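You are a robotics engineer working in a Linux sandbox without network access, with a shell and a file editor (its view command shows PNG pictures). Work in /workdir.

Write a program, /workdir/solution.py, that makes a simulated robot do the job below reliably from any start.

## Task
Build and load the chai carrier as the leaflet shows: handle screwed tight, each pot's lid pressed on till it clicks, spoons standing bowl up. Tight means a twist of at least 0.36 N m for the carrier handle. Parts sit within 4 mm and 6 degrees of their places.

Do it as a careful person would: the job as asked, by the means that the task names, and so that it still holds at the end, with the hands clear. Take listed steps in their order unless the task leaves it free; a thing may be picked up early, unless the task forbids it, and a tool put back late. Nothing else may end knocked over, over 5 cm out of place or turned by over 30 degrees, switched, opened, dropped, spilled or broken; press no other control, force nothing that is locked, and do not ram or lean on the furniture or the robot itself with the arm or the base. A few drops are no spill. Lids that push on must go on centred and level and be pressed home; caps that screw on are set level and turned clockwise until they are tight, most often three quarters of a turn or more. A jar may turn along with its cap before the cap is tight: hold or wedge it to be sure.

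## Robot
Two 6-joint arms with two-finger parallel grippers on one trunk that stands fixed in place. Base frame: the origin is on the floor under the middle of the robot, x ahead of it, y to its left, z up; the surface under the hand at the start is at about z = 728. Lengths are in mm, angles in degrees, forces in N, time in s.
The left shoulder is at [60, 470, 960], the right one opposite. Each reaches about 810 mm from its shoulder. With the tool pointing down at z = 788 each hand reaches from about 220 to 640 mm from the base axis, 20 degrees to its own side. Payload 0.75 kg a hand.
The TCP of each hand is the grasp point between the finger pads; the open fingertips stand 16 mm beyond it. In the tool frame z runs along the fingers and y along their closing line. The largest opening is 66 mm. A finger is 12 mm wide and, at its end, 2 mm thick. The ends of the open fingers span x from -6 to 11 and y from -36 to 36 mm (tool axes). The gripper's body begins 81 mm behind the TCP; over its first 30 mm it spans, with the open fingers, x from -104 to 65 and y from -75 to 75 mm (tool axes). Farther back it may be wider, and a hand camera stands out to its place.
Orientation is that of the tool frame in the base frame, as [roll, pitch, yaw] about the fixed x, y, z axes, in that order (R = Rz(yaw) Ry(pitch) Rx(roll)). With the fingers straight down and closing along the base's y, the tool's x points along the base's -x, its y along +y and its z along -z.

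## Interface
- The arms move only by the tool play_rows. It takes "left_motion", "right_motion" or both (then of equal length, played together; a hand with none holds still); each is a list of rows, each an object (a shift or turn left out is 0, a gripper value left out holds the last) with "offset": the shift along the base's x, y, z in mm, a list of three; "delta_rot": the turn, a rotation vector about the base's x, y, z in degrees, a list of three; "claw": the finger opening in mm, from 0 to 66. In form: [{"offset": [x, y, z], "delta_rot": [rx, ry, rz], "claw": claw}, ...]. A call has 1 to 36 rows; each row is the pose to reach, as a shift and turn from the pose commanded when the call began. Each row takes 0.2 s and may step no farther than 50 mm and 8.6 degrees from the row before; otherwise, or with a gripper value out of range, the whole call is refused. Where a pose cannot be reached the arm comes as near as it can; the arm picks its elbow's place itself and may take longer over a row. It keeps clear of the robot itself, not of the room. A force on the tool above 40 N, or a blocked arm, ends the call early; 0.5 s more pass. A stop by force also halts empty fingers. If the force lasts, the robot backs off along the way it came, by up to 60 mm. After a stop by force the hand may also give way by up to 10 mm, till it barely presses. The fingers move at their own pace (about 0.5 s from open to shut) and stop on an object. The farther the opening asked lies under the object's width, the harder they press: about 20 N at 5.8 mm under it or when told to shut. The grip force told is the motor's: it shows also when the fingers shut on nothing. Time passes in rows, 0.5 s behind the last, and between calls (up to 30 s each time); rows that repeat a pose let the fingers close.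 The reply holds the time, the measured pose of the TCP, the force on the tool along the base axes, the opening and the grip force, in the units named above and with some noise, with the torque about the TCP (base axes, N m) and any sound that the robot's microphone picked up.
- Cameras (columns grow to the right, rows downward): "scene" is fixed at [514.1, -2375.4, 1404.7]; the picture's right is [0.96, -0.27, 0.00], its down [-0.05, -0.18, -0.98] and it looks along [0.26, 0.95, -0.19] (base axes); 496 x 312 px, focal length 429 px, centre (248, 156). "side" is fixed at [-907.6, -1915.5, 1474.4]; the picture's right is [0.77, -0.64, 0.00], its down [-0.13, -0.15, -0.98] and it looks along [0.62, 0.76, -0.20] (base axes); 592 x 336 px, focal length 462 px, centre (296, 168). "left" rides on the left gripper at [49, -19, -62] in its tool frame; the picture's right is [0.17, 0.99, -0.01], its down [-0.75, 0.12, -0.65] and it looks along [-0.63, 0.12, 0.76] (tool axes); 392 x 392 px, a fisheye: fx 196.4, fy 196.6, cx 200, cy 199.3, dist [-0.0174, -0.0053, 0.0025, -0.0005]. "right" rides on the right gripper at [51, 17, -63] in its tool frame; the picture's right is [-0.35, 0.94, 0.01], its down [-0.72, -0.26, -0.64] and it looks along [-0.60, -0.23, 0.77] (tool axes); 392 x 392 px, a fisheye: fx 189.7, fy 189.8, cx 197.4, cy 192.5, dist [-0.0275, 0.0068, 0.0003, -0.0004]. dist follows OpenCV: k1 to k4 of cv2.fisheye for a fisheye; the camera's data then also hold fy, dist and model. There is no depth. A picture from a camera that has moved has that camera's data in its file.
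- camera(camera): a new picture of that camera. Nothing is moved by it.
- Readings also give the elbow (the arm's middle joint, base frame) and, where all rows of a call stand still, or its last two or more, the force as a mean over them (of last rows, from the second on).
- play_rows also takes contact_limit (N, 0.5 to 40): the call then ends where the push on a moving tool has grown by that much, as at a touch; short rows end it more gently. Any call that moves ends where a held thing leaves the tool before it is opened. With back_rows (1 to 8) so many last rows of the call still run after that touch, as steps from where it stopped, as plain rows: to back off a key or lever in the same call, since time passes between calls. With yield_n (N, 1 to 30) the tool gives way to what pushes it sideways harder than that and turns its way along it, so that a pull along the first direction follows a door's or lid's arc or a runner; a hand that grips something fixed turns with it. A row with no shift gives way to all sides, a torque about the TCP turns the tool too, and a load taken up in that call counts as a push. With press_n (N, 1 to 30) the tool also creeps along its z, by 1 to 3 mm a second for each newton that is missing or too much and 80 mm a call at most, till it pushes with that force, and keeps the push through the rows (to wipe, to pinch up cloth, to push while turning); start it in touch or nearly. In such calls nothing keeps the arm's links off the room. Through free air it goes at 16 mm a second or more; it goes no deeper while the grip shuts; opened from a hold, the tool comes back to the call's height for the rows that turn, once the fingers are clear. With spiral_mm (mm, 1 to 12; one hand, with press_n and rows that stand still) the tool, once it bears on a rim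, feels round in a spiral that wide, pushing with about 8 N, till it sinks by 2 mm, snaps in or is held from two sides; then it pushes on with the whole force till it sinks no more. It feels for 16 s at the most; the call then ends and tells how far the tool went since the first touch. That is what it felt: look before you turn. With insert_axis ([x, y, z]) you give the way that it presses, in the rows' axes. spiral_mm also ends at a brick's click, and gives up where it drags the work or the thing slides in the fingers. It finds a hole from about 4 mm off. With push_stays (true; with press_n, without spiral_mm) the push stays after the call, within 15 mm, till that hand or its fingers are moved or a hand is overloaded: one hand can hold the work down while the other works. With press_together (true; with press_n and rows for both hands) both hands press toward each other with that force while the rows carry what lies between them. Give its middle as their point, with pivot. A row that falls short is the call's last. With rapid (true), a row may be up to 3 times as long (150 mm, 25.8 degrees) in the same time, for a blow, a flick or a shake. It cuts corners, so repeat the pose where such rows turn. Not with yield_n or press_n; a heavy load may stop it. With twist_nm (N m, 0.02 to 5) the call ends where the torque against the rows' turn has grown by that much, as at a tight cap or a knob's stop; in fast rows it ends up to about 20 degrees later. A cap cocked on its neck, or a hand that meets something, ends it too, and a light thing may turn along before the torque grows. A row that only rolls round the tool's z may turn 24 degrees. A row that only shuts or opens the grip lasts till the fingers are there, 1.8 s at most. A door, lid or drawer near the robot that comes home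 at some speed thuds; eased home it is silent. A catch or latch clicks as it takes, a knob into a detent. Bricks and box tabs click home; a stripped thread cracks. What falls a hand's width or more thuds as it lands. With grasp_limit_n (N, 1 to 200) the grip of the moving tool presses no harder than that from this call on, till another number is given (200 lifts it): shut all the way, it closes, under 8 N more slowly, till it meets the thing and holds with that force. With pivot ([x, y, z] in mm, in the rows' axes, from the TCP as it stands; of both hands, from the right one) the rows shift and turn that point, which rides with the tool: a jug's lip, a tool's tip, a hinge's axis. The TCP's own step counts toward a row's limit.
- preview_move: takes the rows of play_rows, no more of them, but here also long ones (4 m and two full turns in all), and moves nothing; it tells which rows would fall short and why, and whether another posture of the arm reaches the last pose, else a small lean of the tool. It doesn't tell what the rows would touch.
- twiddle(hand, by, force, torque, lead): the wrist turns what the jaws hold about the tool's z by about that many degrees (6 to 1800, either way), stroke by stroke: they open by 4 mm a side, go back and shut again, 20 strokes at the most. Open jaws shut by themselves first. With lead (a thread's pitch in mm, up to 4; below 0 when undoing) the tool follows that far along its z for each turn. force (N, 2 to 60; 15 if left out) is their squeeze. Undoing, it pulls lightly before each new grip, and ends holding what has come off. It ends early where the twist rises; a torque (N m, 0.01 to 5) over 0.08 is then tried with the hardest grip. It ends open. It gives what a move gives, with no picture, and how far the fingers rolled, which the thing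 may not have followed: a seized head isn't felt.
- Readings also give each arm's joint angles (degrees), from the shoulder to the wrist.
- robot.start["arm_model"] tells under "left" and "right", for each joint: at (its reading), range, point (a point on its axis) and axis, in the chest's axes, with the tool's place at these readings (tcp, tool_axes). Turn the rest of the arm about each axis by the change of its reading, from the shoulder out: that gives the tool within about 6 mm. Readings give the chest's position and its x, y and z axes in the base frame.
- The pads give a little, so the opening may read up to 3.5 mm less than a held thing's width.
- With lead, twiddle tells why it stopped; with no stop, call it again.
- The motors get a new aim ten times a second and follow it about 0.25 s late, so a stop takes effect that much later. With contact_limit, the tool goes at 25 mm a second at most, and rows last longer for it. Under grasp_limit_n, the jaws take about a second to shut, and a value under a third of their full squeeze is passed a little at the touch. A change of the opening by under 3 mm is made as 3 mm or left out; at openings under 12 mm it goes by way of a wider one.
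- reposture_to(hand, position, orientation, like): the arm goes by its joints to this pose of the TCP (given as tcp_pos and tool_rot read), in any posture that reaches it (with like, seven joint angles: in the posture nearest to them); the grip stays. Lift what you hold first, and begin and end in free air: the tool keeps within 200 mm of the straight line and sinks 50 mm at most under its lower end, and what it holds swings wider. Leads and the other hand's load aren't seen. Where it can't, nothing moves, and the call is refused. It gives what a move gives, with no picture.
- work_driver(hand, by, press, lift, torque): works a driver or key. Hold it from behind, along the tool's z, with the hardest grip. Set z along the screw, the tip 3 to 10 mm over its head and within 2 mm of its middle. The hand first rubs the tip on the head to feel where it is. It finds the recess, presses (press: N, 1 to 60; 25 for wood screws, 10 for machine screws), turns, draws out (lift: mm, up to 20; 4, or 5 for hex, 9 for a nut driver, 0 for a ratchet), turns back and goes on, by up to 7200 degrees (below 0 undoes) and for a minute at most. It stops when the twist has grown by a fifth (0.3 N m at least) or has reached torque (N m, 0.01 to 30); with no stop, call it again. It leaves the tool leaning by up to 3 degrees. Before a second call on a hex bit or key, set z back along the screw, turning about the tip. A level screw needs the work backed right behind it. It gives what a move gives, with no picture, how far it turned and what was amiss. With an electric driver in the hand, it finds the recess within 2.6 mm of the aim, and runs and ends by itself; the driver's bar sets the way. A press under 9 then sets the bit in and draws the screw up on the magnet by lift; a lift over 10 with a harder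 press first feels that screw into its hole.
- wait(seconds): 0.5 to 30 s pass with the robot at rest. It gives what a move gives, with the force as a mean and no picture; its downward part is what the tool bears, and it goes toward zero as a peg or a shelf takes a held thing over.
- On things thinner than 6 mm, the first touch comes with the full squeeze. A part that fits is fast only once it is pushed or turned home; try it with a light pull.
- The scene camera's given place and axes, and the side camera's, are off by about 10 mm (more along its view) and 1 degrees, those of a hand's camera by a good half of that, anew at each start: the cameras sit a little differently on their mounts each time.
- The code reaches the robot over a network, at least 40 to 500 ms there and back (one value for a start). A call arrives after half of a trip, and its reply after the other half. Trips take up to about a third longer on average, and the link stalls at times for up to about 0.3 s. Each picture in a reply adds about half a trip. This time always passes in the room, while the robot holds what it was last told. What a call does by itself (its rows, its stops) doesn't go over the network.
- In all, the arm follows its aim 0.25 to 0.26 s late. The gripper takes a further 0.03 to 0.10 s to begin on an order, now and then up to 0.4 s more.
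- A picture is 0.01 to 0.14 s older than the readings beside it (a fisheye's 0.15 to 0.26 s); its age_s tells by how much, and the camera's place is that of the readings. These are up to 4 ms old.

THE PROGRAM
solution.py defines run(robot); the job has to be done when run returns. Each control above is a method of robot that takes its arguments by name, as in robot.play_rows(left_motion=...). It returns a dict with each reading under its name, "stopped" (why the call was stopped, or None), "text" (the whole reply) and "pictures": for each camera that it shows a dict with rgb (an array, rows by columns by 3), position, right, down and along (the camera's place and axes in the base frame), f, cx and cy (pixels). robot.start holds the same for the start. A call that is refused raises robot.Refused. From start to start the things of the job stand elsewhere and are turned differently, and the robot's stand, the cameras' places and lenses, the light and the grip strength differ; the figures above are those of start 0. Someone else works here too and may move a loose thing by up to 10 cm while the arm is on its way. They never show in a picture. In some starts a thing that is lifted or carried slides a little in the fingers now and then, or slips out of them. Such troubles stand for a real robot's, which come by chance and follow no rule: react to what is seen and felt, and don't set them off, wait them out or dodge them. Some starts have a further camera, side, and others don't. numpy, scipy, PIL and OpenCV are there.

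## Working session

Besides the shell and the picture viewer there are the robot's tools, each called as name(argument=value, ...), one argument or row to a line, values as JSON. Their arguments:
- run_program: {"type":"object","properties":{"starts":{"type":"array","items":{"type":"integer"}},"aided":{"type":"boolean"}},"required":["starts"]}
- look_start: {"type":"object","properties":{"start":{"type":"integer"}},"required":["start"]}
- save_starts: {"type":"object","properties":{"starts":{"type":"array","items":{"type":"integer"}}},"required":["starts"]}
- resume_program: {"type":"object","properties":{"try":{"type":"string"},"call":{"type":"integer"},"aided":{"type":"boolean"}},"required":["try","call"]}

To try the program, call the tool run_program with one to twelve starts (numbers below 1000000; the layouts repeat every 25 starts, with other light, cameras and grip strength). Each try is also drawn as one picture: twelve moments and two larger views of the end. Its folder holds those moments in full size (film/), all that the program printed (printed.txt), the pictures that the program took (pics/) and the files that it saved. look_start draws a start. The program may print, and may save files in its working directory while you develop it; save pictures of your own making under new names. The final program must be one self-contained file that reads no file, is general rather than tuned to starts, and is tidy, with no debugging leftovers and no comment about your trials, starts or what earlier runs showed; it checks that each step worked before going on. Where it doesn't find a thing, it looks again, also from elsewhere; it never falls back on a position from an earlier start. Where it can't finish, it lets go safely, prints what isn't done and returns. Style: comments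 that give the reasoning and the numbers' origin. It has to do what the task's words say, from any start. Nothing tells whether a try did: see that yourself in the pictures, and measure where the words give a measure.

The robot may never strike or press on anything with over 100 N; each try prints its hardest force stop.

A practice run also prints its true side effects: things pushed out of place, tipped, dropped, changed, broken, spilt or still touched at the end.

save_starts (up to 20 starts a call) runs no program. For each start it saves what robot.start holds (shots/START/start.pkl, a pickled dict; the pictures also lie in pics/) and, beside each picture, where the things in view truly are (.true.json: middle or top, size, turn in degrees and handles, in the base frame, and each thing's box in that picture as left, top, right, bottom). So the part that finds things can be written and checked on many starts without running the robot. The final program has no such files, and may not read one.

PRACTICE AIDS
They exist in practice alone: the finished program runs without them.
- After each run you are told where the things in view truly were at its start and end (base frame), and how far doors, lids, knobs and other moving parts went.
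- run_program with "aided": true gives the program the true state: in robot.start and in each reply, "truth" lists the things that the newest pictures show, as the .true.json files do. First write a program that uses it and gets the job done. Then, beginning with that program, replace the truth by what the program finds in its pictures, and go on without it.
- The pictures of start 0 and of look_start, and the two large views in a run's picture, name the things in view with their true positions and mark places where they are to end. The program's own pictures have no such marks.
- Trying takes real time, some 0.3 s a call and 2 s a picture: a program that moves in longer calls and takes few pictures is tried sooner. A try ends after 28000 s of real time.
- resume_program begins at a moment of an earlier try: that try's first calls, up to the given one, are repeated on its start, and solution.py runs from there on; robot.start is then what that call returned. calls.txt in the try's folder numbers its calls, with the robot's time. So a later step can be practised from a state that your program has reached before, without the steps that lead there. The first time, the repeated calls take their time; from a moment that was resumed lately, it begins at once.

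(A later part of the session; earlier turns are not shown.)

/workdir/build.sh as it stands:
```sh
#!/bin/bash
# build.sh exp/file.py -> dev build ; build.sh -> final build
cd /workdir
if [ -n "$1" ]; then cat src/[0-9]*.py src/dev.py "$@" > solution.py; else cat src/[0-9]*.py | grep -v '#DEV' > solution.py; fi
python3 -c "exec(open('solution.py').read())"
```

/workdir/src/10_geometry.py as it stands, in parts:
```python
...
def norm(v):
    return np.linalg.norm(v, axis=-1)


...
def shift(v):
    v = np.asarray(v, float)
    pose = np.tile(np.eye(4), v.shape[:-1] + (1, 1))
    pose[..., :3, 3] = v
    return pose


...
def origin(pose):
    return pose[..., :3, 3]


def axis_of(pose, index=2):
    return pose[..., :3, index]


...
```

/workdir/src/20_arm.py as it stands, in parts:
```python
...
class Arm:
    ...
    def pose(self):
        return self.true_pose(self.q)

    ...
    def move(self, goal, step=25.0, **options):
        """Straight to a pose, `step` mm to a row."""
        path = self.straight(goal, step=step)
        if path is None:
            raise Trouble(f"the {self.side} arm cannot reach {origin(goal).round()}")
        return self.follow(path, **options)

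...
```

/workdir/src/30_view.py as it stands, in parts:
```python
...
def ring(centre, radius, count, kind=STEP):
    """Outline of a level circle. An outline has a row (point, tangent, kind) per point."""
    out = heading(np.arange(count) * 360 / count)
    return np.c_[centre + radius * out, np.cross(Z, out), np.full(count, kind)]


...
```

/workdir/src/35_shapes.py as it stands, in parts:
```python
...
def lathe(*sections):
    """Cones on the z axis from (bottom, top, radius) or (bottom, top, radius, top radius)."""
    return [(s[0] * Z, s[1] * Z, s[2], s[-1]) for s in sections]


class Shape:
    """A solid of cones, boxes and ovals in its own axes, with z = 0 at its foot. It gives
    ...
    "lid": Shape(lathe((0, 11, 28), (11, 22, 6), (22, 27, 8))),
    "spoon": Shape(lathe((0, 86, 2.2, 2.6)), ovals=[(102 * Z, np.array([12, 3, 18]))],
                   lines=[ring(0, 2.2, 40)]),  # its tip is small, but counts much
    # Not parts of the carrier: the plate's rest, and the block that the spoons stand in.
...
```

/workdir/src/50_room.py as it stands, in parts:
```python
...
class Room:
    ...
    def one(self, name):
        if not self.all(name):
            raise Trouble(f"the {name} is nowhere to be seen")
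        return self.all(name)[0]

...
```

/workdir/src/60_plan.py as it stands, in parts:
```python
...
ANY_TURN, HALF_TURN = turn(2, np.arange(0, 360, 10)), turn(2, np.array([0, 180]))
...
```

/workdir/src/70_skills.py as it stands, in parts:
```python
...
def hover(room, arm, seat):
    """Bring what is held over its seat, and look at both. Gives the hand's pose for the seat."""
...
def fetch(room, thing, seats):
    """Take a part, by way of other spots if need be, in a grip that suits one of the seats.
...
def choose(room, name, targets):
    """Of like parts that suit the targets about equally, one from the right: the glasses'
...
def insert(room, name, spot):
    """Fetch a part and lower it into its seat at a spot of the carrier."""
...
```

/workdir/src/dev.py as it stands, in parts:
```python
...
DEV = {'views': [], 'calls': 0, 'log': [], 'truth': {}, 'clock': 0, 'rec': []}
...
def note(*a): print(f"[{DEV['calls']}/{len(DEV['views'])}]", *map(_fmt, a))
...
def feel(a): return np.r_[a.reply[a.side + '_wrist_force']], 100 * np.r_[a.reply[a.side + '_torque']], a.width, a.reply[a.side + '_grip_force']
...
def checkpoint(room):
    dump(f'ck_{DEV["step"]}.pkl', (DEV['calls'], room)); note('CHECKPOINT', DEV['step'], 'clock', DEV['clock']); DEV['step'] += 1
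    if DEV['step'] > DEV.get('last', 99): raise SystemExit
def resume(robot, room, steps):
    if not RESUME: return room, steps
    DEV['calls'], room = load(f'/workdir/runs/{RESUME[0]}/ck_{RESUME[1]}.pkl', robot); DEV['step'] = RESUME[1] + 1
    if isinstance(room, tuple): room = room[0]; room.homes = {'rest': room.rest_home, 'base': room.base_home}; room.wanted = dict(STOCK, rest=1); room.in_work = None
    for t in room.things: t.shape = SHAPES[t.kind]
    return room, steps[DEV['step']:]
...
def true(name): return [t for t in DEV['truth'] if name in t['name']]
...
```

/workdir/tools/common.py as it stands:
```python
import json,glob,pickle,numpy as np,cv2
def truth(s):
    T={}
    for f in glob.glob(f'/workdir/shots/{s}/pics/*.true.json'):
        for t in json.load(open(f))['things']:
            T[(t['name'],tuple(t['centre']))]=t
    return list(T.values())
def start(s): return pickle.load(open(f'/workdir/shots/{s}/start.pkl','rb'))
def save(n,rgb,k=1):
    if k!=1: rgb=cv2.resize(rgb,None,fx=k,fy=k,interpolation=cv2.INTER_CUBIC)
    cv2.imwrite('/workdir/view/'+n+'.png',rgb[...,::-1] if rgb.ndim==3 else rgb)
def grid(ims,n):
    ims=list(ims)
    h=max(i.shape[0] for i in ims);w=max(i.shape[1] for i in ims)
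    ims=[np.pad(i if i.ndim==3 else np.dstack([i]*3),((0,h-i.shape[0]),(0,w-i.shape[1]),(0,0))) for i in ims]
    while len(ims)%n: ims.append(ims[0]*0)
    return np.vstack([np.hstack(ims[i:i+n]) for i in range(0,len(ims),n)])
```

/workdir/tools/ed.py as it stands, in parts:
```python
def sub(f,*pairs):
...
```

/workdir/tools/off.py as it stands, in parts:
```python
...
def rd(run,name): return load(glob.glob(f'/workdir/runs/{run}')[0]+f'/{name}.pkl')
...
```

```bash
cd /workdir && cat src/60_plan.py src/80_job.py; cat exp/e9.py exp/e10.py; cat p.sh q.sh
```

```text
# --------------------------------------------------------------------------------------
# Choosing how to hold a thing, so that one grip serves both to take and to place it.
# --------------------------------------------------------------------------------------
class Grips:
    """Tool poses in a thing's axes, each with its cost, the width between the pads, and
    the opening to come with."""

    def __init__(self, *families):
        rows = []
        for point, azimuths, tilts, short, width, opening, cost, *rolled in families:
            azimuth, tilt, roll = combos(azimuths, tilts, (0, 180))
            # The pads' middle line lies 2.5 mm off the TCP.
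            poses = aimed(point, azimuth, tilt, roll + sum(rolled)) @ shift([-2.5, 0, -short])
            rows.append((poses, cost + (tilt / 50)**2, 0 * tilt + width, 0 * tilt + opening))
        self.poses, self.costs, self.widths, self.openings = map(np.concatenate, zip(*rows))


TILTS = np.arange(0, 71, 7)
GRIPS = {  # where the fingers aim, azimuths, tilts, how far short the TCP stays, width, opening, cost
    # A glass at the limit of the reach is taken with the very tips.
    "glass": Grips((72 * Z, [0], TILTS, 0, 54, 66, 0), (76 * Z, [0], TILTS[7:], 12, 54, 66, 1.5),
                   *[(79 * Z, [0], (56, 60, 64, 68), short, 52, 66, short / 5) for short in (19, 23, 27)]),
    "pot": Grips((60 * Z, [0], TILTS, 2, 49.5, 66, 0)),
    "lid": Grips((24.5 * Z, [0], TILTS, 6.5, 16, 34, 0)),
    "sleeve": Grips((26 * Z, [0], TILTS, 3, 22, 40, 0)),
    "spoon": Grips((102 * Z, [0], TILTS, 7, 6, 24, 0)),
    # The handle by its stem, by its bar from above, or, as it lies, across its bar.
    "handle": Grips(*[(z * Z, [90], np.arange(35, 127, 7), 10, 8, 26, cost) for z, cost in ((62, 0), (42, 0.3), (85, 0.3))],
                    (70 * Z, [70, 110], np.arange(42, 127, 14), 11.5, 8, 20, 0.8),
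                    (105 * Z, [90], np.arange(76, 127, 14), 10, 8, 26, 1),
                    (BAR_HEIGHT * Z, [0], TILTS[:4], 4, 18.5, 40, 0),
                    *[([x, 0, BAR_HEIGHT], np.arange(48, 133, 14), [90], 9, 17, 36, 1, 90) for x in (20, -20)]),
    # The plate is held by a web between two holes; the nearer its middle, the less it droops.
    "plate": Grips(([50, 0, -1.5], [0, 180], TILTS[:6], 6, 28, 50, 0),
                   ([0, 40, -1.5], [90, 270], TILTS[:6], 6, 48, 66, 0.2),
                   *[([89, y, -1.5], [90, 270], TILTS[:6], 6, 26, 48, 0.8) for y in (40, -40)]),
    "rest": Grips(*[([89, y, 10], [90, 270], TILTS[:8], 9, 12, 34, abs(y) / 100) for y in (45, 24, -24, -45)]),
}
# A camera that looks straight along a pot cannot tell its lean, nor see a spoon's tip.
for _kind, _aside, _cost in (("pot", 33, 1.5), ("spoon", 45, 2), ("spoon", 36, 6)):
    GRIPS[_kind].costs += _cost * (norm(apply(GRIPS[_kind].poses, [[50, 0, -62]])[:, 0, :2]) < _aside)
# What is built in is only pulled or held still: the plate by any web, the handle by its bar
# from any side or by its stem above the glasses.
CARRIER_GRIPS = {
    "plate": Grips(*[([x, 0, -1.5], [0, 180], TILTS[:8], 6, 28, 50, 0) for x in (50, 128, -50, -128)],
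                   *[([0, y, -1.5], [90, 270], TILTS[:8], 6, 48, 66, 0) for y in (40, -40)]),
    "handle": Grips((85 * Z, np.arange(0, 360, 15), TILTS[6:], 6, 9, 28, 0),
                    *[(BAR_HEIGHT * Z, [azimuth], TILTS[:6], 2, 18.5, 40, 0.3, azimuth) for azimuth in range(0, 360, 20)]),
}
# The turns about its own z under which a thing is the same to take, and the same once placed.
ANY_TURN, HALF_TURN = turn(2, np.arange(0, 360, 10)), turn(2, np.array([0, 180]))
ROUND = ("glass", "pot", "lid", "sleeve")
BACK = 48.0  # the hand comes and goes along its fingers from this far off
# How far a thing is lifted to come free, or lowered to go home: the depth of its seat and more.
STROKE = {"glass": 52, "pot": 52, "lid": 25, "sleeve": 66, "spoon": 58, "handle": 30, "plate": 30, "rest": 30}


def grips_for(arm, thing):
    grips = copy.copy((GRIPS if thing.seat is None else CARRIER_GRIPS)[thing.kind])
    if arm.held is thing:
        grips.poses, grips.openings = inv(arm.in_hand)[None], np.array([min(arm.width + 12, WIDE_OPEN)])
    return grips


def rate(room, arm, thing, places, obstacles):
    """The cost of every grip (last axis) on a thing at each of several poses; infinite
    where the hand cannot get there, or cannot come and go freely."""
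    grips, stroke = grips_for(arm, thing), STROKE[thing.kind]
    reserve = 0 if arm.held is thing else 2.5  # a grip never comes out quite as planned
    poses = places[:, None] @ grips.poses
    stops = np.array([poses, poses @ shift(-BACK / 2 * Z), poses @ shift(-BACK * Z),
                      shift(stroke / 2 * Z) @ poses, shift(stroke * Z) @ poses])
    q, far = backward(arm.shoulder, stops)
    # Room to the limits for later corrections, roughly in millimetres at the fingers.
    spare = np.minimum(q - arm.zeros - JOINT_LOW, JOINT_HIGH + arm.zeros - q) * [4, 4, 2, 0.6, 0.6, 0.6]
    spare = np.minimum(spare.min(-1), WRIST_REACH - far).min(0)
    body = hand_pieces(arm)
    ok = (spare > reserve) & (np.abs(q - q[0]).max((0, -1)) < 35) & (clearance(grips.poses, body, thing.shape.spheres) > reserve)
    gap = np.full(ok.shape, -2.0)
    gap[ok] = clearance(stops[:, ok].reshape(-1, 4, 4), body, obstacles, room.table).reshape(5, -1).min(0) - 4
    for opening in np.unique(grips.openings):
        some = (gap > -2) & (grips.openings == opening)
        fingers = clearance(stops[:, some].reshape(-1, 4, 4), finger_pieces(opening), obstacles, room.table)
        gap[some] = np.minimum(gap[some], fingers.reshape(5, -1).min(0))
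    cost = 1.5 * np.exp(-gap / 5) + np.exp(-np.abs(spare) / 8) + (q[0, ..., 3] / 110)**2 + (q[0, ..., 5] / 300)**2
    cost += 0.7 * np.exp(-np.abs(WRIST_REACH - far[0]) / 20)  # a stretched arm is less steady
    for pose in room.failed:  # what has gone wrong once is tried another way
        cost += np.exp(-norm(origin(poses) - origin(pose)) / 60 - norm(norm(poses[..., :3, :3] - pose[:3, :3])) / 0.6)
    return np.where(gap > reserve - 2, cost, np.inf)


def free_spots(room, thing, obstacles, least_gap=10):
    """Poses in which a thing can be put down for a while, apart from everything else. Only
    the ground between the parts as first seen is known to be bare table."""
    if thing.stands_in_hole:  # it is just turned where it stands
        return thing.pose @ ANY_TURN[1:18:2]
    pose, _, period = RESTS[thing.kind][0]
    pose = shift(-apply(pose, thing.shape.middle) * [1, 1, 0]) @ pose
    grid, found = box(range(-400, 480, 16), range(-96, 330, 16), [0]), []
    axes = shift(room.centre) @ turn(2, bearing(axis_of(room.one("base").pose, 0)))
    for yaw in np.arange(0, period or 1, 30):
        poses = axes @ shift(grid) @ turn(2, yaw) @ pose
        beyond = apply(poses, thing.shape.corners)[..., :2] @ room.ground[:, :2].T + room.ground[:, 2]
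        gap = np.minimum(clearance(poses, thing.shape.pieces, obstacles), least_gap + 10 - beyond.max((1, 2)))
        while gap.max() > least_gap:
            found.append(poses[gap.argmax()])
            gap[norm(grid - grid[gap.argmax()]) < (90 if period == 360 else 40)] = 0
    if thing.kind == "sleeve":  # small enough to stand between the holes of the ring plate
        found += list(room.one("plate").pose @ shift(box([0], (29, -29), [0])))
    return np.reshape(found, (-1, 4, 4))


class Plan:
    """The cheapest way for one of the arms to take a thing to one of the targets. Where no
    single grip serves well, it leads to a spot where another grip or arm can take over.
    `later` are the obstacles at the time of placing, if they differ from those now."""
    EXTRA_MOVE = 2.5

    def __init__(self, room, thing, targets, arms=None, later=None, relay=False):
        arms = arms or room.arms
        grips = grips_for(arms[0], thing)
        # What is built in cannot be turned end for end.
        alike = HALF_TURN[:1] if thing.seat is not None else ANY_TURN if thing.kind in ROUND else HALF_TURN

        def costs(places, obstacles=room.obstacles([thing])):  # by place, then by arm and grip
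            rates = [rate(room, arm, thing, places.reshape(-1, 4, 4), obstacles) + grips.costs / 2 for arm in arms]
            return np.hstack(rates).reshape(*places.shape[:-2], -1)

        self.thing = thing
        taking, placing = costs(thing.pose @ alike), costs(targets) if later is None else costs(targets, later)
        self.cost, self.final = (taking.min(0) + placing.min(0)).min(), True
        if relay and self.cost > 2 * self.EXTRA_MOVE and taking.min() < np.inf:
            spots = free_spots(room, thing, room.obstacles([thing]))[:, None] @ alike[::2 if thing.kind in ROUND else 1]
            if len(spots):
                passing = np.array([costs(spot) for spot in spots])
                best = passing.min(1)
                onward = (best + placing.min(0)).min(1) + self.EXTRA_MOVE
                onward = np.minimum(onward, ((best[:, None] + best).min(2) + onward).min(1) + self.EXTRA_MOVE)
                total = (best + taking.min(0)).min(1) + onward
                if total.min() < self.cost:
                    self.cost, self.final = total.min(), False
                    targets, placing = spots[total.argmin()], passing[total.argmin()]
        choice = (taking.min(0) + placing.min(0)).argmin()
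        side, i = divmod(choice, len(grips.poses))
        turned = alike[taking[:, choice].argmin()]
        self.grip, self.target = turned @ grips.poses[i], targets[placing[:, choice].argmin()] @ inv(turned)
        self.arm, self.width, self.opening = arms[side], grips.widths[i], grips.openings[i]


# --------------------------------------------------------------------------------------
# The job.
# --------------------------------------------------------------------------------------
CARRIER_BODY = box((-165, 165), (-77, 77), (0, PLATE_SEAT))
LOADED_CARRIER = np.vstack([SHAPES["base"].spheres, rod(40 * Z, 150 * Z, 6, 10), spheres(ring(174 * Z, 32, 16)[:, :3], 9)]
                           + [rod(hole + 30 * Z, hole + 75 * Z, 29, 15) for hole in BIG_HOLES]
                           + [rod(hole + 40 * Z, hole + 115 * Z, 12, 10) for hole in SPOON_HOLES])


def tow_way(room, goal):
    """Poses by which the carrier slides to about the goal, keeping as far as it can from
    what stands beside its way, and the least gap. Found stage by stage on a lattice."""
    base = room.one("base")
    stages = int(norm(origin(goal) - origin(base.pose)) / 8) + 2
    line = np.array([between(base.pose, goal, part) for part in np.linspace(0, 1, stages)])
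    side, yaw = combos(np.arange(-60, 61, 4), np.arange(-22.5, 23, 1.5))
    poses = line[:, None] @ shift(np.outer(side, X)) @ turn(2, yaw)
    others = room.obstacles(room.carrier() + room.all("rest"))
    gaps = np.array([clearance(row, [CARRIER_BODY], others) for row in poses])
    costs = np.exp(-gaps / 4) + 0.01 * ((side / 30)**2 + (yaw / 10)**2)
    # In the end one hand has to stand upright over the stud: 560 mm from its shoulder at most.
    far = np.min([norm((origin(poses[-1]) - origin(arm.shoulder))[:, :2]) for arm in room.arms], 0)
    costs[-1] = 4 * costs[-1] + 0.1 * np.maximum(far - 555, 0)
    steps = cdist(*[np.c_[side / 4, yaw / 1.5]] * 2)
    steps = np.where(steps < 1.5, 0.004 * steps, np.inf)
    total, came = np.where((side == 0) & (yaw == 0), 0, np.inf), []
    for cost in costs[1:]:
        came.append((total + steps).argmin(1))
        total = (total + steps).min(1) + cost
    way = [total.argmin()]
    for before in came[::-1]:
        way.insert(0, before[way[0]])
    return poses[np.arange(stages), way], gaps[np.arange(stages), way].min()


def tow(room, plan, way):
    """Slide the carrier along a way, holding it by one of its parts."""
    arm, part = plan.arm, plan.thing
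    grasp(room, plan)
    move_carrier(room, part.pose @ inv(part.seat))
    q, ok = arm.solve(way @ inv(way[0]) @ arm.pose)
    if not ok.all():
        raise Trouble("the carrier's way is out of reach")
    arm.follow(q[1:])
    note('towed', untwist(inv(arm.true_pose(q[-1])) @ arm.pose), tsay('base'))  #DEV
    arm.follow([arm.q])
    release(arm)
    move_carrier(room, part.pose @ inv(part.seat))
    locate_carrier(room, [arm.look()])
    room.park(arm)


def trade_places(room, part, way, spots=None):
    """One hand holds the plate's rest out of the way while the other slides the carrier;
    then the rest goes on one of the spots, or anywhere free."""
    rest = room.one("rest")
    # It has to be taken up again from there past the loaded carrier.
    others = room.obstacles(room.carrier() + [rest])
    later = np.vstack([others, spheres(apply(way[-1], LOADED_CARRIER[:, :3]), LOADED_CARRIER[:, 3])])
    if spots is None:
        spots = free_spots(room, rest, later, 4)
    targets = (spots[:, None] @ HALF_TURN).reshape(-1, 4, 4)
    liftings = [Plan(room, rest, targets, [arm], later) for arm in room.arms]
    towings = [Plan(room, part, way[-1:] @ part.seat, [arm], others) for arm in room.arms[::-1]]
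    lifting, towing = min(zip(liftings, towings), key=lambda plans: plans[0].cost + plans[1].cost)
    if lifting.cost + towing.cost == np.inf:
        raise Trouble("the hands cannot reach both the carrier and the plate's rest")
    pick(room, lifting)
    room.park(lifting.arm)
    tow(room, towing, way)
    put_down(room, lifting.arm, lifting.target)
    room.park(lifting.arm)


def bring_near(room):
    """The base stands too far off for an upright hand, so it takes the place of the rest."""
    if not room.homes:
        room.wanted["rest"] = 1
        take_stock(room, [view for arm in room.arms for view in room.look_at(arm, room.centre)], patch(room.centre, 200))
        room.homes = {name: level(room.one(name).pose, room.table) for name in ("rest", "base")}
    way, gap = tow_way(room, room.homes["rest"])
    note('tow gap', gap)  #DEV
    trade_places(room, room.one("plate"), way)


def put_back(room):
    base = room.one("base")
    way = np.array([between(level(base.pose, room.table), room.homes["base"], part) for part in np.linspace(0, 1, 30)])
    trade_places(room, room.one("handle"), way, room.homes["rest"] @ shift(box((0, -15, 15), (0, -15, 15), [0])))


# The task asks for 0.36 N m. The wrist's own friction reads as 0.1 more, and a margin is added.
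TIGHT = 0.62
PITCH = 1.25  # an M8 thread


def turn_bar(arm):
    """One stroke clockwise, a call at a time since a thread comes tight within a few degrees.
    Gives the twist at its end."""
    arm.follow([arm.q], effort=pushing(arm, -3 * Z))
    twist_felt = 0.0
    while twist_felt < TIGHT and arm.q[5] < 156:
        arm.play([arm.command @ turn(2, min(16 if twist_felt < 0.2 else 2.5, 160 - arm.q[5]))])
        twist_felt = arm.reply[arm.side + "_torque"][2]
        if twist_felt > .17: note('twist', arm.q[5], *feel(arm), tsay('handle'), tsay('base'))  #DEV
    arm.follow([arm.q - 0.5 * np.eye(6)[5]])
    return twist_felt


def tighten_handle(room):
    """One hand holds the carrier by its plate while the other turns the bar from above."""
    handle, plate = room.one("handle"), room.one("plate")
    arm = room.nearest_arm(handle.middle)
    holder = room.other(arm)
    room.fixtures.append(rod(apply(handle.pose, 270 * Z), apply(handle.pose, 370 * Z), 130, 30))  # the turning hand
    plan = Plan(room, plate, plate.pose[None], [holder])
    room.fixtures.pop()
    grasp(room, plan)
    arm.grip(44)
    grips = aimed((BAR_HEIGHT + 2) * Z, np.array([0, 180]), 0)
    q, ok = arm.solve(shift(BACK * Z) @ handle.pose @ grips)
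    choice = np.where(ok, q[:, 5], np.inf).argmin()
    room.travel(arm, q[choice])
    found = refit(handle, [arm.look()], slack=(5, 5, 3, 1, 1, 12))
    if found.merit < 1:
        raise Trouble("the handle does not stand on the stud")
    goal = frame(apply(found.pose, origin(grips[0])), -Z, axis_of(found.pose @ grips[choice], 0))
    for _ in range(14):  # half a turn each; the thread is about four turns long
        arm.move(goal, step=10)
        arm.settle(goal, within=1.2, tries=2)
        if not 13 < arm.grip(0) < 23:
            raise Trouble("the fingers missed the handle's bar")
        begin = arm.q[5]
        tight = turn_bar(arm) >= TIGHT
        note('stroke', arm.q[5], origin(arm.pose) - origin(goal), *feel(arm), tsay('handle'), tsay('base'))  #DEV
        goal = goal @ turn(2, arm.q[5] - begin) @ shift((arm.q[5] - begin) / 360 * PITCH * Z)
        arm.grip(44)
        up = arm.straight(shift(32 * Z) @ goal, step=12)
        arm.follow(up + ([] if tight else list(np.linspace(up[-1], up[-1] - 180 * np.eye(6)[5], 24))))
        if tight:
            break
        goal = goal @ turn(2, 180)
    release(holder)
    handle.seat = level(inv(room.one("base").pose) @ goal, PLATE_SEAT)
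    move_carrier(room, plate.pose @ inv(plate.seat))
    if not tight:
        raise Trouble("the handle turns but does not come tight")


# The leaflet's steps. Far holes are filled before near ones, which would be in the hand's way.
POTS = (("white", 40), ("green", -40))
STEPS = [
    ("the sleeve on the stud", insert, "sleeve", TRAY_FLOOR * Z),
    ("the ring plate on the base", insert, "plate", PLATE_SEAT * Z),
    ("the carrier within reach", bring_near),
    ("the handle on the stud", insert, "handle", THREAD_START * Z),
    ("the handle tight", tighten_handle),
    *[(f"glass {i + 1} in its hole", insert, "glass", spot)
      for i, spot in enumerate(box((50, -50, -128), (40, -40), [TRAY_FLOOR]))],
    *[(f"the {colour} pot in its hole", insert, colour + " pot", [128, y, TRAY_FLOOR]) for colour, y in POTS],
    *[(f"the {colour} lid pressed on", insert, colour + " lid", [128, y, 66]) for colour, y in POTS],
    *[(f"the {which} spoon in its hole", insert, "spoon", [0, y, 6]) for which, y in (("far", 58), ("near", -58))],
    ("the plate's rest back in its place", put_back),
]


RESUME=('028_start1',15);DEV['last']=17
RESUME=('028_start1',15)
def _run(robot):
    room,_=resume(robot,None,[]);arm=room.arms[1]
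    q0=np.array([43.5,50,42.15,18.2,83,-81.]);room.travel(arm,q0);P=arm.true_pose(q0)
    print(arm.reply['right_joint angles'],arm.q)
    rng=np.random.default_rng(0);play=arm.play
    def exact(commands,**o):
        c=commands[-1];q=backward(arm.nominal,c)[0];J=np.array(arm.reply['right_joint angles'])
        like=np.insert(q,2,0)
        arm.read(robot.reposture_to(hand='right',position=origin(c).tolist(),orientation=Rotation.from_matrix(c[:3,:3]).as_euler('xyz',degrees=True).tolist(),like=like.tolist()));arm.command=c
    T=[rng.uniform(-3,3,3) for _ in range(14)]+[3*Z,-2*Z]*6
    for mode in ('rows','exact'):
        arm.play=play if mode=='rows' else exact;E=[];t0=DEV['clock']
        for t in T:
            g=shift(t)@P;arm.move(g);E.append(np.r_[apply(arm.pose,105*Z)-apply(g,105*Z),10*(arm.q-arm.solve(g)[0]),arm.sense])
        E=np.array(E);print(mode,(DEV['clock']-t0)/len(T),'random',E[:14,:9].std(0),'taps',E[15::2,:9].mean(0),E[15::2,:9].std(0));print(E[:18])
#!/bin/bash
cat /workdir/runs/$1*/printed.txt | cut -c1-${2:-220} | grep -v -e '^ *$' -e '[~^]\{3\}' | tr -s ' ' | sed 's,array,,g'
#!/bin/bash
/workdir/p.sh $1 ${2:-150} | grep -v -e '] at ' -e '] width' -e '] over' -e '] carrier' -e '] twist' -e '] stroke'
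```

```bash
cd /workdir && cat tools/ed.py tools/off.py && ./p.sh 033 | head -60 && python3 - <<'E'
import sys; sys.path.insert(0,'tools')
from off import *
L=rd('032*','log')
r=L[40][3]
print({k:v for k,v in r.items() if k not in('truth',)})
print([t for t in r['truth'] if 'spoon' in t['name'] or 'plate' in t['name']])
E
```

```text
def sub(f,*pairs):
    f='/workdir/'+(f if '/' in f else 'src/'+f);s=open(f).read()
    for a,b in zip(pairs[::2],pairs[1::2]):
        if isinstance(a,tuple):
            assert s.count(a[0])==1,(f,a[0],s.count(a[0]));i=s.index(a[0]);j=s.index(a[1],i+1) if a[1] else len(s);s=s[:i]+b+s[j:]
        else:
            assert s.count(a)==1,(f,a,s.count(a));s=s.replace(a,b)
    open(f,'w').write(s)
import glob,sys,types,time
from common import *
np.set_printoptions(precision=2,suppress=True,linewidth=220)
for f in sorted(glob.glob('/workdir/src/[0-9]*.py')): exec(compile(open(f).read(),f,'exec'))
class FakeRobot:
    def __init__(s,d): s.start=d
def over(view,outs=(),k=3,crop=None,mask=False,gamma=1):
    im=np.uint8((np.asarray(view.rgb)/255.)**gamma*255)
    if mask is not False:
        m=view.clear if mask is True else mask
        im=im.copy();im[(cv2.dilate(m,np.ones((3,3)))-m)>0]=(0,0,255)
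    im=cv2.resize(im,None,fx=k,fy=k,interpolation=cv2.INTER_CUBIC)
    for o,col in zip(outs,[(0,255,0),(255,0,255),(0,255,255),(255,255,0)]*20):
        for u in view.project(np.asarray(o)[:,:3]): cv2.circle(im,tuple(np.int32(((u+.5)*k-.5)*8)),8,col,-1,cv2.LINE_AA,3)
    if crop is not None:
        c=np.int32(view.project(np.asarray(crop[0],float))*k);h=int(crop[1]*k);im=np.pad(im,((h,h),(h,h),(0,0)));c=np.clip(c,0,392*k).astype(int);im=im[c[1]:c[1]+2*h,c[0]:c[0]+2*h]
    return im[::-1,::-1]
exec(compile(open('/workdir/src/dev.py').read(),'/workdir/src/dev.py','exec'))
np.set_printoptions(precision=2,suppress=True,linewidth=220)
def rd(run,name): return load(glob.glob(f'/workdir/runs/{run}')[0]+f'/{name}.pkl')
def pin(view,at,half,n=400,outs=(),gamma=1,up=Z):
    "virtual pinhole picture looking at a point, +-half mm wide there"
    at=np.asarray(at,float);d=unit(at-view.eye);r=unit(np.cross(d,up));dn=np.cross(d,r)
    u,v=np.meshgrid(*[np.linspace(-half,half,n)]*2)
    px=view.project(at+u[...,None]*r+v[...,None]*dn)
    im=cv2.remap(view.rgb,np.float32(px),None,cv2.INTER_CUBIC);im=np.uint8((im/255.)**gamma*255)
    for o,col in zip(outs,[(0,255,0),(255,0,255),(0,255,255),(255,255,0)]*20):
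        P=np.asarray(o)[:,:3]-view.eye;P=P/(P@d)[:,None]*norm(at-view.eye)
        for a,b in zip(P@r,P@dn): cv2.circle(im,(int((a/half+1)/2*(n-1)*8),int((b/half+1)/2*(n-1)*8)),8,col,-1,cv2.LINE_AA,3)
    return im
def wire(piece,n=8):
    h=ConvexHull(piece);E=set()
    for s,nb,eq in zip(h.simplices,h.neighbors,h.equations):
        for k in range(3):
            if eq[:3]@h.equations[nb[k]][:3]<.999: E.add(tuple(sorted(np.delete(s,k))))
    return np.vstack([np.linspace(piece[a],piece[b],n) for a,b in E])
def surveys(pat='0[01][923]_start*'):
    return sorted([d.split('/')[-2] for d in glob.glob(f'/workdir/runs/{pat}/ck_sur.pkl')],key=lambda d:int(d.split('start')[1]))
def sur(d):
    V=rd(d,'views');_,(room,plate,G)=rd(d,'ck_sur');DEV['truth']=V[-1].truth;return V,room,plate,G
[43.3, 49.9, 0.0, 42.5, 18.3, 82.9, -81.3] [ 43.2 49.9 42.6 18.4 82.9 -81.4]
rows 0.9461538461538427 random [0.7 1.2 1.6 0.6 2.6 5.2 1.1 3. 2.6] taps [-0.4 0.3 0.8 0.4 -2.9 4.2 0.2 -2.6 0.3] [1.5 1.2 1.8 0.1 3.2 5.3 0.6 5.7 1.9]
[[-0.2 -3.2 -3.3 -1. -1.5 8.3 -2.2 -2.9 2. 1. 1. 1. -1. -1. -1. ]
 [ 0.6 -3.4 -2.6 -1.3 2.9 -1.9 -3.3 4.3 4.6 1. 1. -1. 1. 1. 1. ]
 [ 1. 0.4 0.9 -0.2 -1.1 0.5 -0.5 -1.7 2.3 -1. 1. -1. 1. 1. -1. ]
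 [ 0.8 -0.9 -0.3 -0.7 0.1 0.1 -1. 0.1 0.5 -1. 1. -1. 1. 1. -1. ]
 [ 0.2 -1.6 -1.4 -0.9 -3.4 8.9 -0.7 -5.1 -3.1 -1. -1. 1. 1. -1. -1. ]
 [ 1.2 -1.6 -0.8 -2. -0.3 2.1 0.3 -0.9 -2.3 1. 1. -1. 1. 1. 1. ]
 [ 0.6 1.5 2.4 0.3 0.5 -5.2 0.6 2.2 -0.2 1. -1. 1. 1. -1. -1. ]
 [ 0.6 -0.8 2.4 -1.5 -1.9 -0.7 1. 2.3 -1.5 1. -1. -1. 1. 1. 1. ]
 [ 1. -0.9 1. -1.6 -5.1 8.1 0.7 -5.1 0.7 -1. 1. -1. 1. 1. 1. ]
 [-0.2 -0.7 -0.2 -0.4 -1.6 3.3 0. -1.3 2.4 1. 1. -1. 1. 1. 1. ]
 [-1.7 -2.5 0.4 -0.3 -7.9 13.9 -0.4 -4.2 -4.8 1. -1. 1. 1. -1. -1. ]
 [ 0. -1.4 -0.9 -0.9 -4.5 10.3 0.1 -5.9 0.4 1. 1. -1. 1. 1. 1. ]
 [ 0.9 -1.4 -0.3 -1.5 -2.6 5.4 -0. -3. 0.9 1. 1. -1. 1. 1. 1. ]
 [-0.1 -1.4 -0.5 -1. -3.7 8. 0.3 -3.8 -4.1 1. -1. 1. 1. -1. -1. ]
 [-2.1 -1.9 -1.2 -0.2 -5.4 12.6 0.7 -4.2 -3.2 1. 1. -1. 1. 1. 1. ]
 [ 1.1 1.3 1.2 0.3 -5.8 9.1 0.2 -9.4 0.3 1. 1. -1. 1. -1. 1. ]
 [-1.4 -0.6 -0.9 0.5 -4.5 10.3 0.1 -5.4 1.8 1. 1. -1. 1. 1. 1. ]
 [ 1.9 2.2 3.3 0.4 -5. 3.7 -0.1 -6.7 -1.8 1. 1. -1. 1. -1. -1. ]]
exact 0.7884615384615384 random [1. 0.9 1.6 0.6 2.2 3.7 0.7 2.8 1.2] taps [-1.2 -0.9 -0.6 -0. 1. -0.7 0.3 3.1 -0. ] [0.6 0.6 1.2 0.7 2. 3.3 1. 2.3 2.5]
[[-0.6 -1.4 -0.5 0. 2.7 -4.9 -1.4 6. -0.1 -1. 1. -1. -1. 1. -1. ]
 [ 2.6 -0. 1.5 -0.9 -0.8 -1.7 -1.7 -1.3 1.2 1. -1. -1. -1. 1. 1. ]
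 [-1.3 -0.6 -0. 0.2 0.6 -1.2 0.5 3.3 -1.3 -1. 1. -1. 1. 1. -1. ]
 [ 1.2 1. 0.2 0.1 2.4 -5. -0.4 0.7 1.2 -1. 1. -1. 1. -1. -1. ]
 [ 0.2 0.3 -0.4 0.1 1.4 -1.8 0. 0.4 1.4 -1. -1. 1. 1. -1. -1. ]
 [ 0.6 -2.3 1.1 -1.7 -1.4 0.3 -0.8 3. 1.9 1. -1. 1. 1. -1. 1. ]
 [ 0.6 1. 4.3 0.8 -6. 3.2 -0.9 -2.5 2.7 1. -1. 1. 1. -1. -1. ]
 [ 0.1 -0.4 2.6 0.1 -1.3 -2.9 -1.1 4. -0.2 1. 1. -1. 1. 1. 1. ]
 [-1. -0.8 -0.9 0.4 -0.7 2.7 -0.7 0.1 1.1 -1. 1. -1. 1. 1. 1. ]
 [-1. -0.7 -0.9 0.1 -2.7 6.7 0.2 -3. 0.1 -1. 1. -1. 1. 1. 1. ]
 [-0.6 -1.1 -1.3 -0. -1.7 5.4 -0.7 -2.4 -0. -1. -1. 1. 1. -1. -1. ]
 [-0.4 -1.5 1.7 -0.5 -1.9 -0. -0.7 3.7 -0.6 -1. 1. -1. 1. 1. 1. ]
 [-0.9 -1. -0.9 -0.2 -2.6 6.5 0.3 -2.5 -1. 1. 1. -1. 1. 1. 1. ]
 [-0.2 0.5 1.6 0. -2.1 1.2 0.9 -0.5 -1.5 1. -1. 1. 1. -1. -1. ]
 [-1.5 0.3 -0.4 1.8 -2.5 5.1 -1. -2.7 1.3 1. 1. -1. -1. 1. 1. ]
 [-0.9 -1.8 -2. -0.5 0.2 3.1 -0.3 0.5 -1.4 -1. 1. 1. 1. -1. -1. ]
 [-1.1 -2.1 -5.3 -0.8 3.6 2.8 0.1 -0.1 2.2 -1. 1. -1. 1. 1. 1. ]
 [-0. -1.3 -1.4 -1.2 2.6 -2.3 0.6 3. -0.3 -1. -1. 1. 1. -1. -1. ]]
real 41 cpu 1
{'stopped': None, 'text': "clock: 1058.3\nleft_tcp_pos: [359.8, 417.0, 1007.7]\nleft_tool_rot: [175.9, 9.3, 163.9]\nleft_wrist_force: [9.8, -2.0, 0.8]\nleft_torque: [0.02, -0.28, -0.01]\nleft_gripper_width: 60.2\nleft_grip_force: 0.1\nleft_joint angles: [12.3, -15.5, 0.0, 117.1, -3.7, 68.9, -2.5]\nleft_elbow: [38.0, 474.9, 1264.9]\nright_tcp_pos: [443.0, -25.0, 881.4]\nright_tool_rot: [178.4, 15.3, -57.5]\nright_wrist_force: [-5.4, -4.0, 1.6]\nright_torque: [0.03, -0.13, -0.04]\nright_gripper_width: 4.3\nright_grip_force: 32.6\nright_joint angles: [44.1, 54.8, 0.0, 37.2, 15.3, 86.5, -79.3]\nright_elbow: [260.9, -275.1, 1083.9]\nright joints allow a turn about the tool's z of: [250.0, -90.0]\nchest position: [-0.1, 0.1, 959.9]\nchest axes: [[1.0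, 0.0, 0.0], [0.0, 1.0, 0.0], [0.0, 0.0, 1.0]]", 'clock': 1058.3, 'left_tcp_pos': [359.8, 417.0, 1007.7], 'left_tool_rot': [175.9, 9.3, 163.9], 'left_wrist_force': [9.8, -2.0, 0.8], 'left_torque': [0.02, -0.28, -0.01], 'left_gripper_width': 60.2, 'left_grip_force': 0.1, 'left_joint angles': [12.3, -15.5, 0.0, 117.1, -3.7, 68.9, -2.5], 'left_elbow': [38.0, 474.9, 1264.9], 'right_tcp_pos': [443.0, -25.0, 881.4], 'right_tool_rot': [178.4, 15.3, -57.5], 'right_wrist_force': [-5.4, -4.0, 1.6], 'right_torque': [0.03, -0.13, -0.04], 'right_gripper_width': 4.3, 'right_grip_force': 32.6, 'right_joint angles': [44.1, 54.8, 0.0, 37.2, 15.3, 86.5, -79.3], 'right_elbow': [260.9, -275.1, 1083.9], "right joints allow a turn about the tool's z of": [250.0, -90.0], 'chest position': [-0.1, 0.1, 959.9], 'chest axes': [[1.0, 0.0, 0.0], [0.0, 1.0, 0.0], [0.0, 0.0, 1.0]]}
[{'name': 'ring plate', 'centre': [380.0, -29.0, 769.0], 'size': [324.0, 148.0, 3.0], 'yaw': 91.0, 'tilt': 0, 'foot_top_z': [767.0, 770.0]}, {'name': 'stirring spoon', 'centre': [345.0, -319.0, 795.0], 'size': [24.0, 8.0, 120.0], 'yaw': -37.0, 'tilt': 0, 'foot_top_z': [735.0, 855.0]}, {'name': 'stirring spoon', 'centre': [443.0, -30.0, 836.0], 'size': [24.0, 8.0, 120.0], 'yaw': -58.0, 'tilt': 5, 'foot_top_z': [775.0, 897.0]}, {'name': 'plate rest', 'centre': [559.0, 20.0, 737.0], 'size': [190.0, 140.0, 16.0], 'yaw': -84.0, 'tilt': 0, 'foot_top_z': [729.0, 745.0]}]
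```

```bash
cd /workdir && python3 - <<'E'
import sys; sys.path.insert(0,'tools')
from ed import sub
sub('35_shapes.py','''Shape(lathe((0, 86, 2.2, 2.6)), ovals=[(102 * Z, np.array([12, 3, 18]))],
                   lines=[ring(0, 2.2, 40)]),''','''Shape(lathe((0, 86, 2.7)), ovals=[(102 * Z, np.array([12, 3.5, 18]))],
                   lines=[ring(0, 2.7, 40)]),''')
E
cat > exp/e11.py <<'E'
RESUME=('028_start1',15)
def _run(robot):
    room,_=resume(robot,None,[])
    spot=np.array([0,58,6.]);seats=shift(spot)@ANY_TURN
    thing=choose(room,'spoon',room.one('base').pose@seats)
    arm,seat=fetch(room,thing,seats)
    goal=hover(room,arm,seat)
    room.dev=(seat,goal);DEV['step']=50;checkpoint(room)
    rim=shift(35*Z)@goal;hole=origin(rim@arm.in_hand)
    tip=lambda:origin(arm.pose@arm.in_hand)-hole
    print(arm.q,axis_of(rim,0),axis_of(rim,1),axis_of(rim))
    rng=np.random.default_rng(0)
    for i in range(70):
        aim=np.r_[rng.normal(0,1.0,2),0]
        arm.move(shift(aim+4*Z)@rim);a=tip()
        arm.move(shift(aim-5*Z)@rim,step=4);b=tip();c=b
        if b[2]<-3:
            arm.move(shift([*b[:2],b[2]-6])@rim,step=4);c=tip()
        sp=[t for t in true('spoon') if norm(t['centre']-origin(arm.pose))<80][0]
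        note(i,a,b,round(c[2],1),feel(arm)[0][2],arm.width,sp['tilt'],sp['foot_top_z'][0],'IN' if sp['foot_top_z'][0]<768 else '')
        if c[2]<-5: arm.move(shift([*b[:2],5])@rim,step=5)
E
./build.sh exp/e11.py
```

```text
(no output)
```

resume_program(
  try="028_start1",
  call=651,
  aided=true,
)

```text
start 1: the program ran to its end; ended at 1207 s after 190 calls; force stops 0; side effects: chai spoon1 is still touched; picture: runs/034_start1/film.png
truly, at the start (base frame, mm): carrier base middle [566.0, -40.0, 757.0], turned -84.0 degrees; spacer sleeve middle [516.0, -291.0, 746.0], turned -34.0 degrees; ring plate middle [379.0, -43.0, 746.0], turned 92.0 degrees; cutting glass middle [344.0, 206.0, 771.0], turned -131.0 degrees; cutting glass middle [715.0, -369.0, 771.0], turned -26.0 degrees; cutting glass middle [532.0, 194.0, 771.0], turned 2.0 degrees; cutting glass middle [480.0, 296.0, 771.0], turned -136.0 degrees; cutting glass middle [419.0, -254.0, 771.0], turned -137.0 degrees; cutting glass middle [610.0, 317.0, 771.0], turned 9.0 degrees; white sugar pot middle [645.0, 257.0, 764.0], turned -180.0 degrees; green fennel pot middle [300.0, 313.0, 764.0], turned -36.0 degrees; stirring spoon middle [345.0, -321.0, 795.0], turned -37.0 degrees; stirring spoon middle [352.0, -362.0, 795.0], turned -47.0 degrees; carrier handle middle [347.0, -403.0, 740.0], turned 73.0 degrees; white pot lid middle [477.0, -378.0, 742.0], turned -88.0 degrees; green pot lid middle [654.0, -319.0, 742.0], turned 172.0 degrees
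truly, at the end (base frame, mm): carrier base middle [378.0, -27.0, 757.0], turned -89.0 degrees; ring plate middle [378.0, -28.0, 769.0], turned 91.0 degrees; cutting glass middle [337.0, 22.0, 776.0], turned 60.0 degrees; cutting glass middle [421.0, -76.0, 776.0], turned 84.0 degrees; cutting glass middle [417.0, 22.0, 776.0], turned -137.0 degrees; cutting glass middle [415.0, 100.0, 776.0], turned -164.0 degrees; cutting glass middle [339.0, -77.0, 776.0], turned 64.0 degrees; cutting glass middle [336.0, 98.0, 776.0], turned -11.0 degrees; white sugar pot middle [422.0, -156.0, 769.0], turned 118.0 degrees; green fennel pot middle [341.0, -159.0, 769.0], turned 15.0 degrees; stirring spoon middle [345.0, -319.0, 795.0], turned -37.0 degrees; stirring spoon middle [445.0, -41.0, 833.0], turned -68.0 degrees; carrier handle middle [378.0, -27.0, 841.0], turned -165.0 degrees; white pot lid middle [422.0, -156.0, 808.0], turned -51.0 degrees; green pot lid middle [341.0, -159.0, 808.0], turned -97.0 degrees; plate rest middle [559.0, 20.0, 737.0], turned -84.0 degrees
```

```bash
cd /workdir && ./p.sh 034
```

```text
[651/0] PLAN spoon right True 1.73 13.27 14.0 [ 0.7 0. 109.4] [435.9 -32.1 734.2]
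[654/1] seen spoon 1.52 [ 0.7 0.2 -0. -0.3 0.7 -4.2]
[659/1] at [-0.5 0.5 -1.2 0.1 -0.2 0.1]
[660/1] width 4.3 [-0.7 1. -1.2 0.1 -0.2 -0. ]
[662/2] hold spoon 0.79 92 [ 0. 1.4 0. 1.1 -1. 0. ] 4.3
[665/3] hold spoon 0.8 71 [ 0. 0.1 0. -0.4 -0.1 -0. ] 4.3
[665/3] carrier 0.84 180 [-0.6 0.3 0.4 -0.2 -0.1 -0.1]
[665/3] CHECKPOINT 50 clock 1010.0
[ 45. 48.4 45.3 13.5 81. -69.2] [ 0.3 -0.9 -0.2] [-0.9 -0.4 0. ] [-0.1 0.2 -1. ]
[667/3] 0 [ 2.2 -5.6 -0.4] [ 4. -4.2 -1.2] -1.2 7.9 4.3 2 770.0 
[669/3] 1 [ 2.3 -3.2 0.8] [ 4.5 -1.7 -1.4] -1.4 14.0 4.3 3 770.0 
[671/3] 2 [ 3.7 -2.3 -1.3] [ 2. -4.6 -0. ] -0.0 5.2 4.3 3 771.0 
[673/3] 3 [ 1.8 -3.4 2. ] [ 3.8 -2.5 -1.4] -1.4 6.6 4.3 3 770.0 
[675/3] 4 [ 0.1 -5.4 2. ] [ 1.5 -4.6 -1.5] -1.5 16.3 4.3 3 770.0 
[677/3] 5 [ 1. -5.3 1.1] [ 2.8 -4.8 -1.5] -1.5 6.4 4.3 3 770.0 
[679/3] 6 [ 0.8 -3.2 3.7] [ 3.9 -3.4 -1.6] -1.6 14.7 4.3 3 770.0 
[681/3] 7 [ 0.5 -5.8 -1.2] [ 1.3 -5.1 -1.8] -1.8 14.8 4.3 3 770.0 
[683/3] 8 [ 1.2 -5.2 -1.7] [ 0.6 -5.1 -1.8] -1.8 6.9 4.3 3 770.0 
[685/3] 9 [ 1.1 -5.5 -0.9] [ 4.6 -1.4 -1.7] -1.7 3.7 4.3 4 770.0 
[687/3] 10 [ 2.1 -2.9 1.1] [ 4.7 -1.3 -2. ] -2.0 14.7 4.3 4 770.0 
[689/3] 11 [ 1.1 -2. 7.9] [ 1.3 -5.4 -1.8] -1.8 6.1 4.3 4 770.0 
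[691/3] 12 [ 1.2 -5.7 -1.6] [ 4.6 -0.8 -1.7] -1.7 1.0 4.3 4 770.0 
[693/3] 13 [ 1.1 -2.1 3.1] [ 2.4 -3.9 -2. ] -2.0 10.8 4.3 4 770.0 
[695/3] 14 [ 0.7 -4.2 0.9] [ 4.1 -1.4 -2.1] -2.1 11.8 4.3 5 770.0 
[697/3] 15 [ 0.5 -1.1 4.1] [3.1 0.7 3.3] 3.3 3.5 4.3 5 775.0 
[699/3] 16 [ 0.4 -1.6 5. ] [ 3.8 -2.2 -2.2] -2.2 13.7 4.3 5 769.0 
[701/3] 17 [ 2.1 -3.2 1.3] [ 3.4 -1. -0.2] -0.2 1.6 4.3 5 771.0 
[703/3] 18 [ 0.2 -4.5 2.2] [ 3. -4.4 -1.6] -1.6 9.1 4.3 6 770.0 
[705/3] 19 [ 1.5 -5.5 -1.2] [ 5.4 1. -2.4] -2.4 15.1 4.3 6 769.0 
[707/3] 20 [ 2.4 -0.6 2.5] [ 5.2 -0.6 -2.3] -2.3 13.9 4.3 6 769.0 
[709/3] 21 [ 1.5 -1. 0.7] [ 4.2 0.6 -0.9] -0.9 1.9 4.3 6 771.0 
[711/3] 22 [ 2.5 -1.4 1.4] [ 4.4 -1.9 -2.3] -2.3 10.9 4.3 6 769.0 
[713/3] 23 [ 1.1 -1.7 2.8] [ 3.2 -1.7 -2.4] -2.4 6.3 4.3 6 769.0 
[715/3] 24 [1.1 0.6 5.1] [ 4.3 1. -0.7] -0.7 8.2 4.3 6 771.0 
[717/3] 25 [ 0.8 -4.1 1. ] [ 2.7 -4. -2.5] -2.5 8.7 4.3 6 769.0 
[719/3] 26 [ 0.4 -4.4 -0.5] [ 5. -0.1 -1.5] -1.5 3.2 4.3 6 770.0 
[721/3] 27 [ 1.3 -0.2 4.7] [ 3.6 -1.8 -0.6] -0.6 9.5 4.3 6 771.0 
[723/3] 28 [ 1.4 -2.5 2.3] [ 5.3 2.9 -0.6] -0.6 0.4 4.3 6 771.0 
[725/3] 29 [ 0.2 -2.5 3.2] [ 2.5 -3.4 -2.7] -2.7 11.0 4.3 6 769.0 
[727/3] 30 [ 0.2 -5.1 -2.1] [ 1.9 -3.9 -2.7] -2.7 13.7 4.3 6 769.0 
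[729/3] 31 [ 1.7 -3.3 -1. ] [ 3.4 -1.7 -2.7] -2.7 11.0 4.3 7 769.0 
[731/3] 32 [ 2.6 -1.6 2.3] [ 3.9 -1.8 -2.8] -2.8 9.4 4.3 7 769.0 
[733/3] 33 [ 2.5 -2.1 -0.4] [ 4.8 -0.4 -3. ] -3.0 10.6 4.3 7 769.0 
[735/3] 34 [-0.8 -5.9 -0.9] [ 3. -2.6 -2.7] -2.7 2.1 4.3 7 769.0 
[737/3] 35 [ 1.3 -0.7 2.7] [ 4.2 0. -2.2] -2.2 8.8 4.3 7 770.0 
[740/3] 36 [ 3.1 -0.6 5.6] [ 3.8 -0.5 -3.1] -3.2 4.1 4.3 8 769.0 
[743/3] 37 [ 2.5 -1.6 5.1] [ 3.6 -0.5 -3.3] -3.4 5.0 4.3 8 769.0 
[745/3] 38 [ 1.4 -2.5 1.2] [ 3.3 -0.1 1. ] 1.0 0.3 4.3 9 773.0 
[748/3] 39 [1.6 0.9 3.3] [ 4.6 0.2 -3. ] -3.6 3.6 4.3 9 769.0 
[750/3] 40 [1.5 0.3 3.6] [ 3.9 -0.9 -2. ] -2.0 8.9 4.3 9 770.0 
[753/3] 41 [-0.4 -2.9 4.7] [ 1.3 -4.3 -3.7] -3.7 2.6 4.3 9 769.0 
[755/3] 42 [ 0.6 -3.3 2. ] [ 3.8 -0.7 -1.8] -1.8 4.7 4.3 9 770.0 
[758/3] 43 [ 1.7 -2.2 -0.7] [ 4.2 -0.9 -3.9] -4.0 10.5 4.3 10 769.0 
[760/3] 44 [ 1.7 -0.4 2.6] [2.9 2.4 2.6] 2.6 3.6 4.3 11 775.0 
[762/3] 45 [0.7 1.3 4.2] [ 3.9 2. -1.4] -1.4 10.8 4.3 10 771.0 
[764/3] 46 [-0.6 -2.6 3.6] [ 1.8 -3.6 -2.9] -2.9 4.6 4.3 11 770.0 
[767/3] 47 [-0. -0.8 2.6] [ 3.7 -2.1 -4.3] -4.2 8.8 4.3 11 768.0 
[769/3] 48 [ 2. -1.6 4.8] [ 2.2 -0.8 1.2] 1.2 3.0 4.3 11 774.0 
[772/3] 49 [-0.1 -2.9 3.2] [ 0.7 -4.3 -4.3] -4.2 2.7 4.3 11 768.0 
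[774/3] 50 [ 0.9 -1.4 1.3] [ 3. 0.1 -2.3] -2.3 7.1 4.3 11 770.0 
[777/3] 51 [-2.5 -4.1 4.1] [-0.7 -5.3 -4.5] -4.6 3.1 4.3 11 768.0 
[780/3] 52 [ 0.6 -4.3 1.9] [ 1.8 -3.6 -4.8] -4.8 14.2 4.3 12 768.0 
[783/3] 53 [ 0.1 -3.8 -1.9] [ 2. -3. -3.5] -4.6 3.4 4.3 12 768.0 
[785/3] 54 [ 0.2 -1.4 2.4] [ 2.8 -0.6 -1.1] -1.1 5.9 4.3 12 772.0 
[788/3] 55 [ 0.4 -1.7 3. ] [ 3.3 -3. -4.9] -5.0 5.0 4.3 12 768.0 
[792/3] 56 [-0.4 -1. 3.7] [ 2. -2.8 -4.9] -5.0 12.3 4.3 12 768.0 
[796/3] 57 [-0.1 -1.8 5. ] [ 0.6 -3.3 -5.4] -5.5 16.3 4.3 13 768.0 
[800/3] 58 [ 1.8 -2. 2.4] [ 3.1 -1.4 -5.3] -5.4 4.0 4.3 14 768.0 
[804/3] 59 [ 1.9 -0.1 5.5] [ 3. -0.4 -3.3] -5.7 3.9 4.3 14 768.0 
[808/3] 60 [-0.4 -0.2 4.6] [ 2.3 -3.1 -4.9] -5.8 10.6 4.3 14 768.0 
[812/3] 61 [ 0.6 -2.1 5.5] [ 1.1 -3.4 -6.5] -6.7 12.5 4.3 16 768.0 
[816/3] 62 [-1.1 -3.8 1.5] [ 0.2 -3.5 -5.6] -7.3 15.3 4.3 17 767.0 IN
[819/3] 63 [-0.9 -2.2 4.4] [ 1.7 -2.2 -1.7] -1.7 8.1 4.3 17 773.0 
[822/3] 64 [-1.9 -4.2 -0.3] [-2.3 -4.8 -7.6] -7.6 1.7 4.3 17 767.0 IN
[826/3] 65 [-1.5 -2.1 4.1] [ 0.5 -3.2 -4.7] -7.7 0.4 4.3 18 767.0 IN
[829/3] 66 [-1.3 -0.9 3.2] [ 4.1 3.4 -2.6] -2.6 1.5 4.3 17 772.0 
[832/3] 67 [ 1.2 -2.8 -2.4] [ 0.4 -3.5 -7.9] -7.8 2.8 4.3 18 767.0 IN
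[836/3] 68 [ 1.3 -1.2 0.5] [ 2.3 -1.3 -5.1] -8.1 3.3 4.3 18 767.0 IN
[840/3] 69 [-3.4 -2. 7. ] [ 2.6 -1.7 -4.1] -8.5 7.9 4.3 19 767.0 IN
real 460 cpu 2
```

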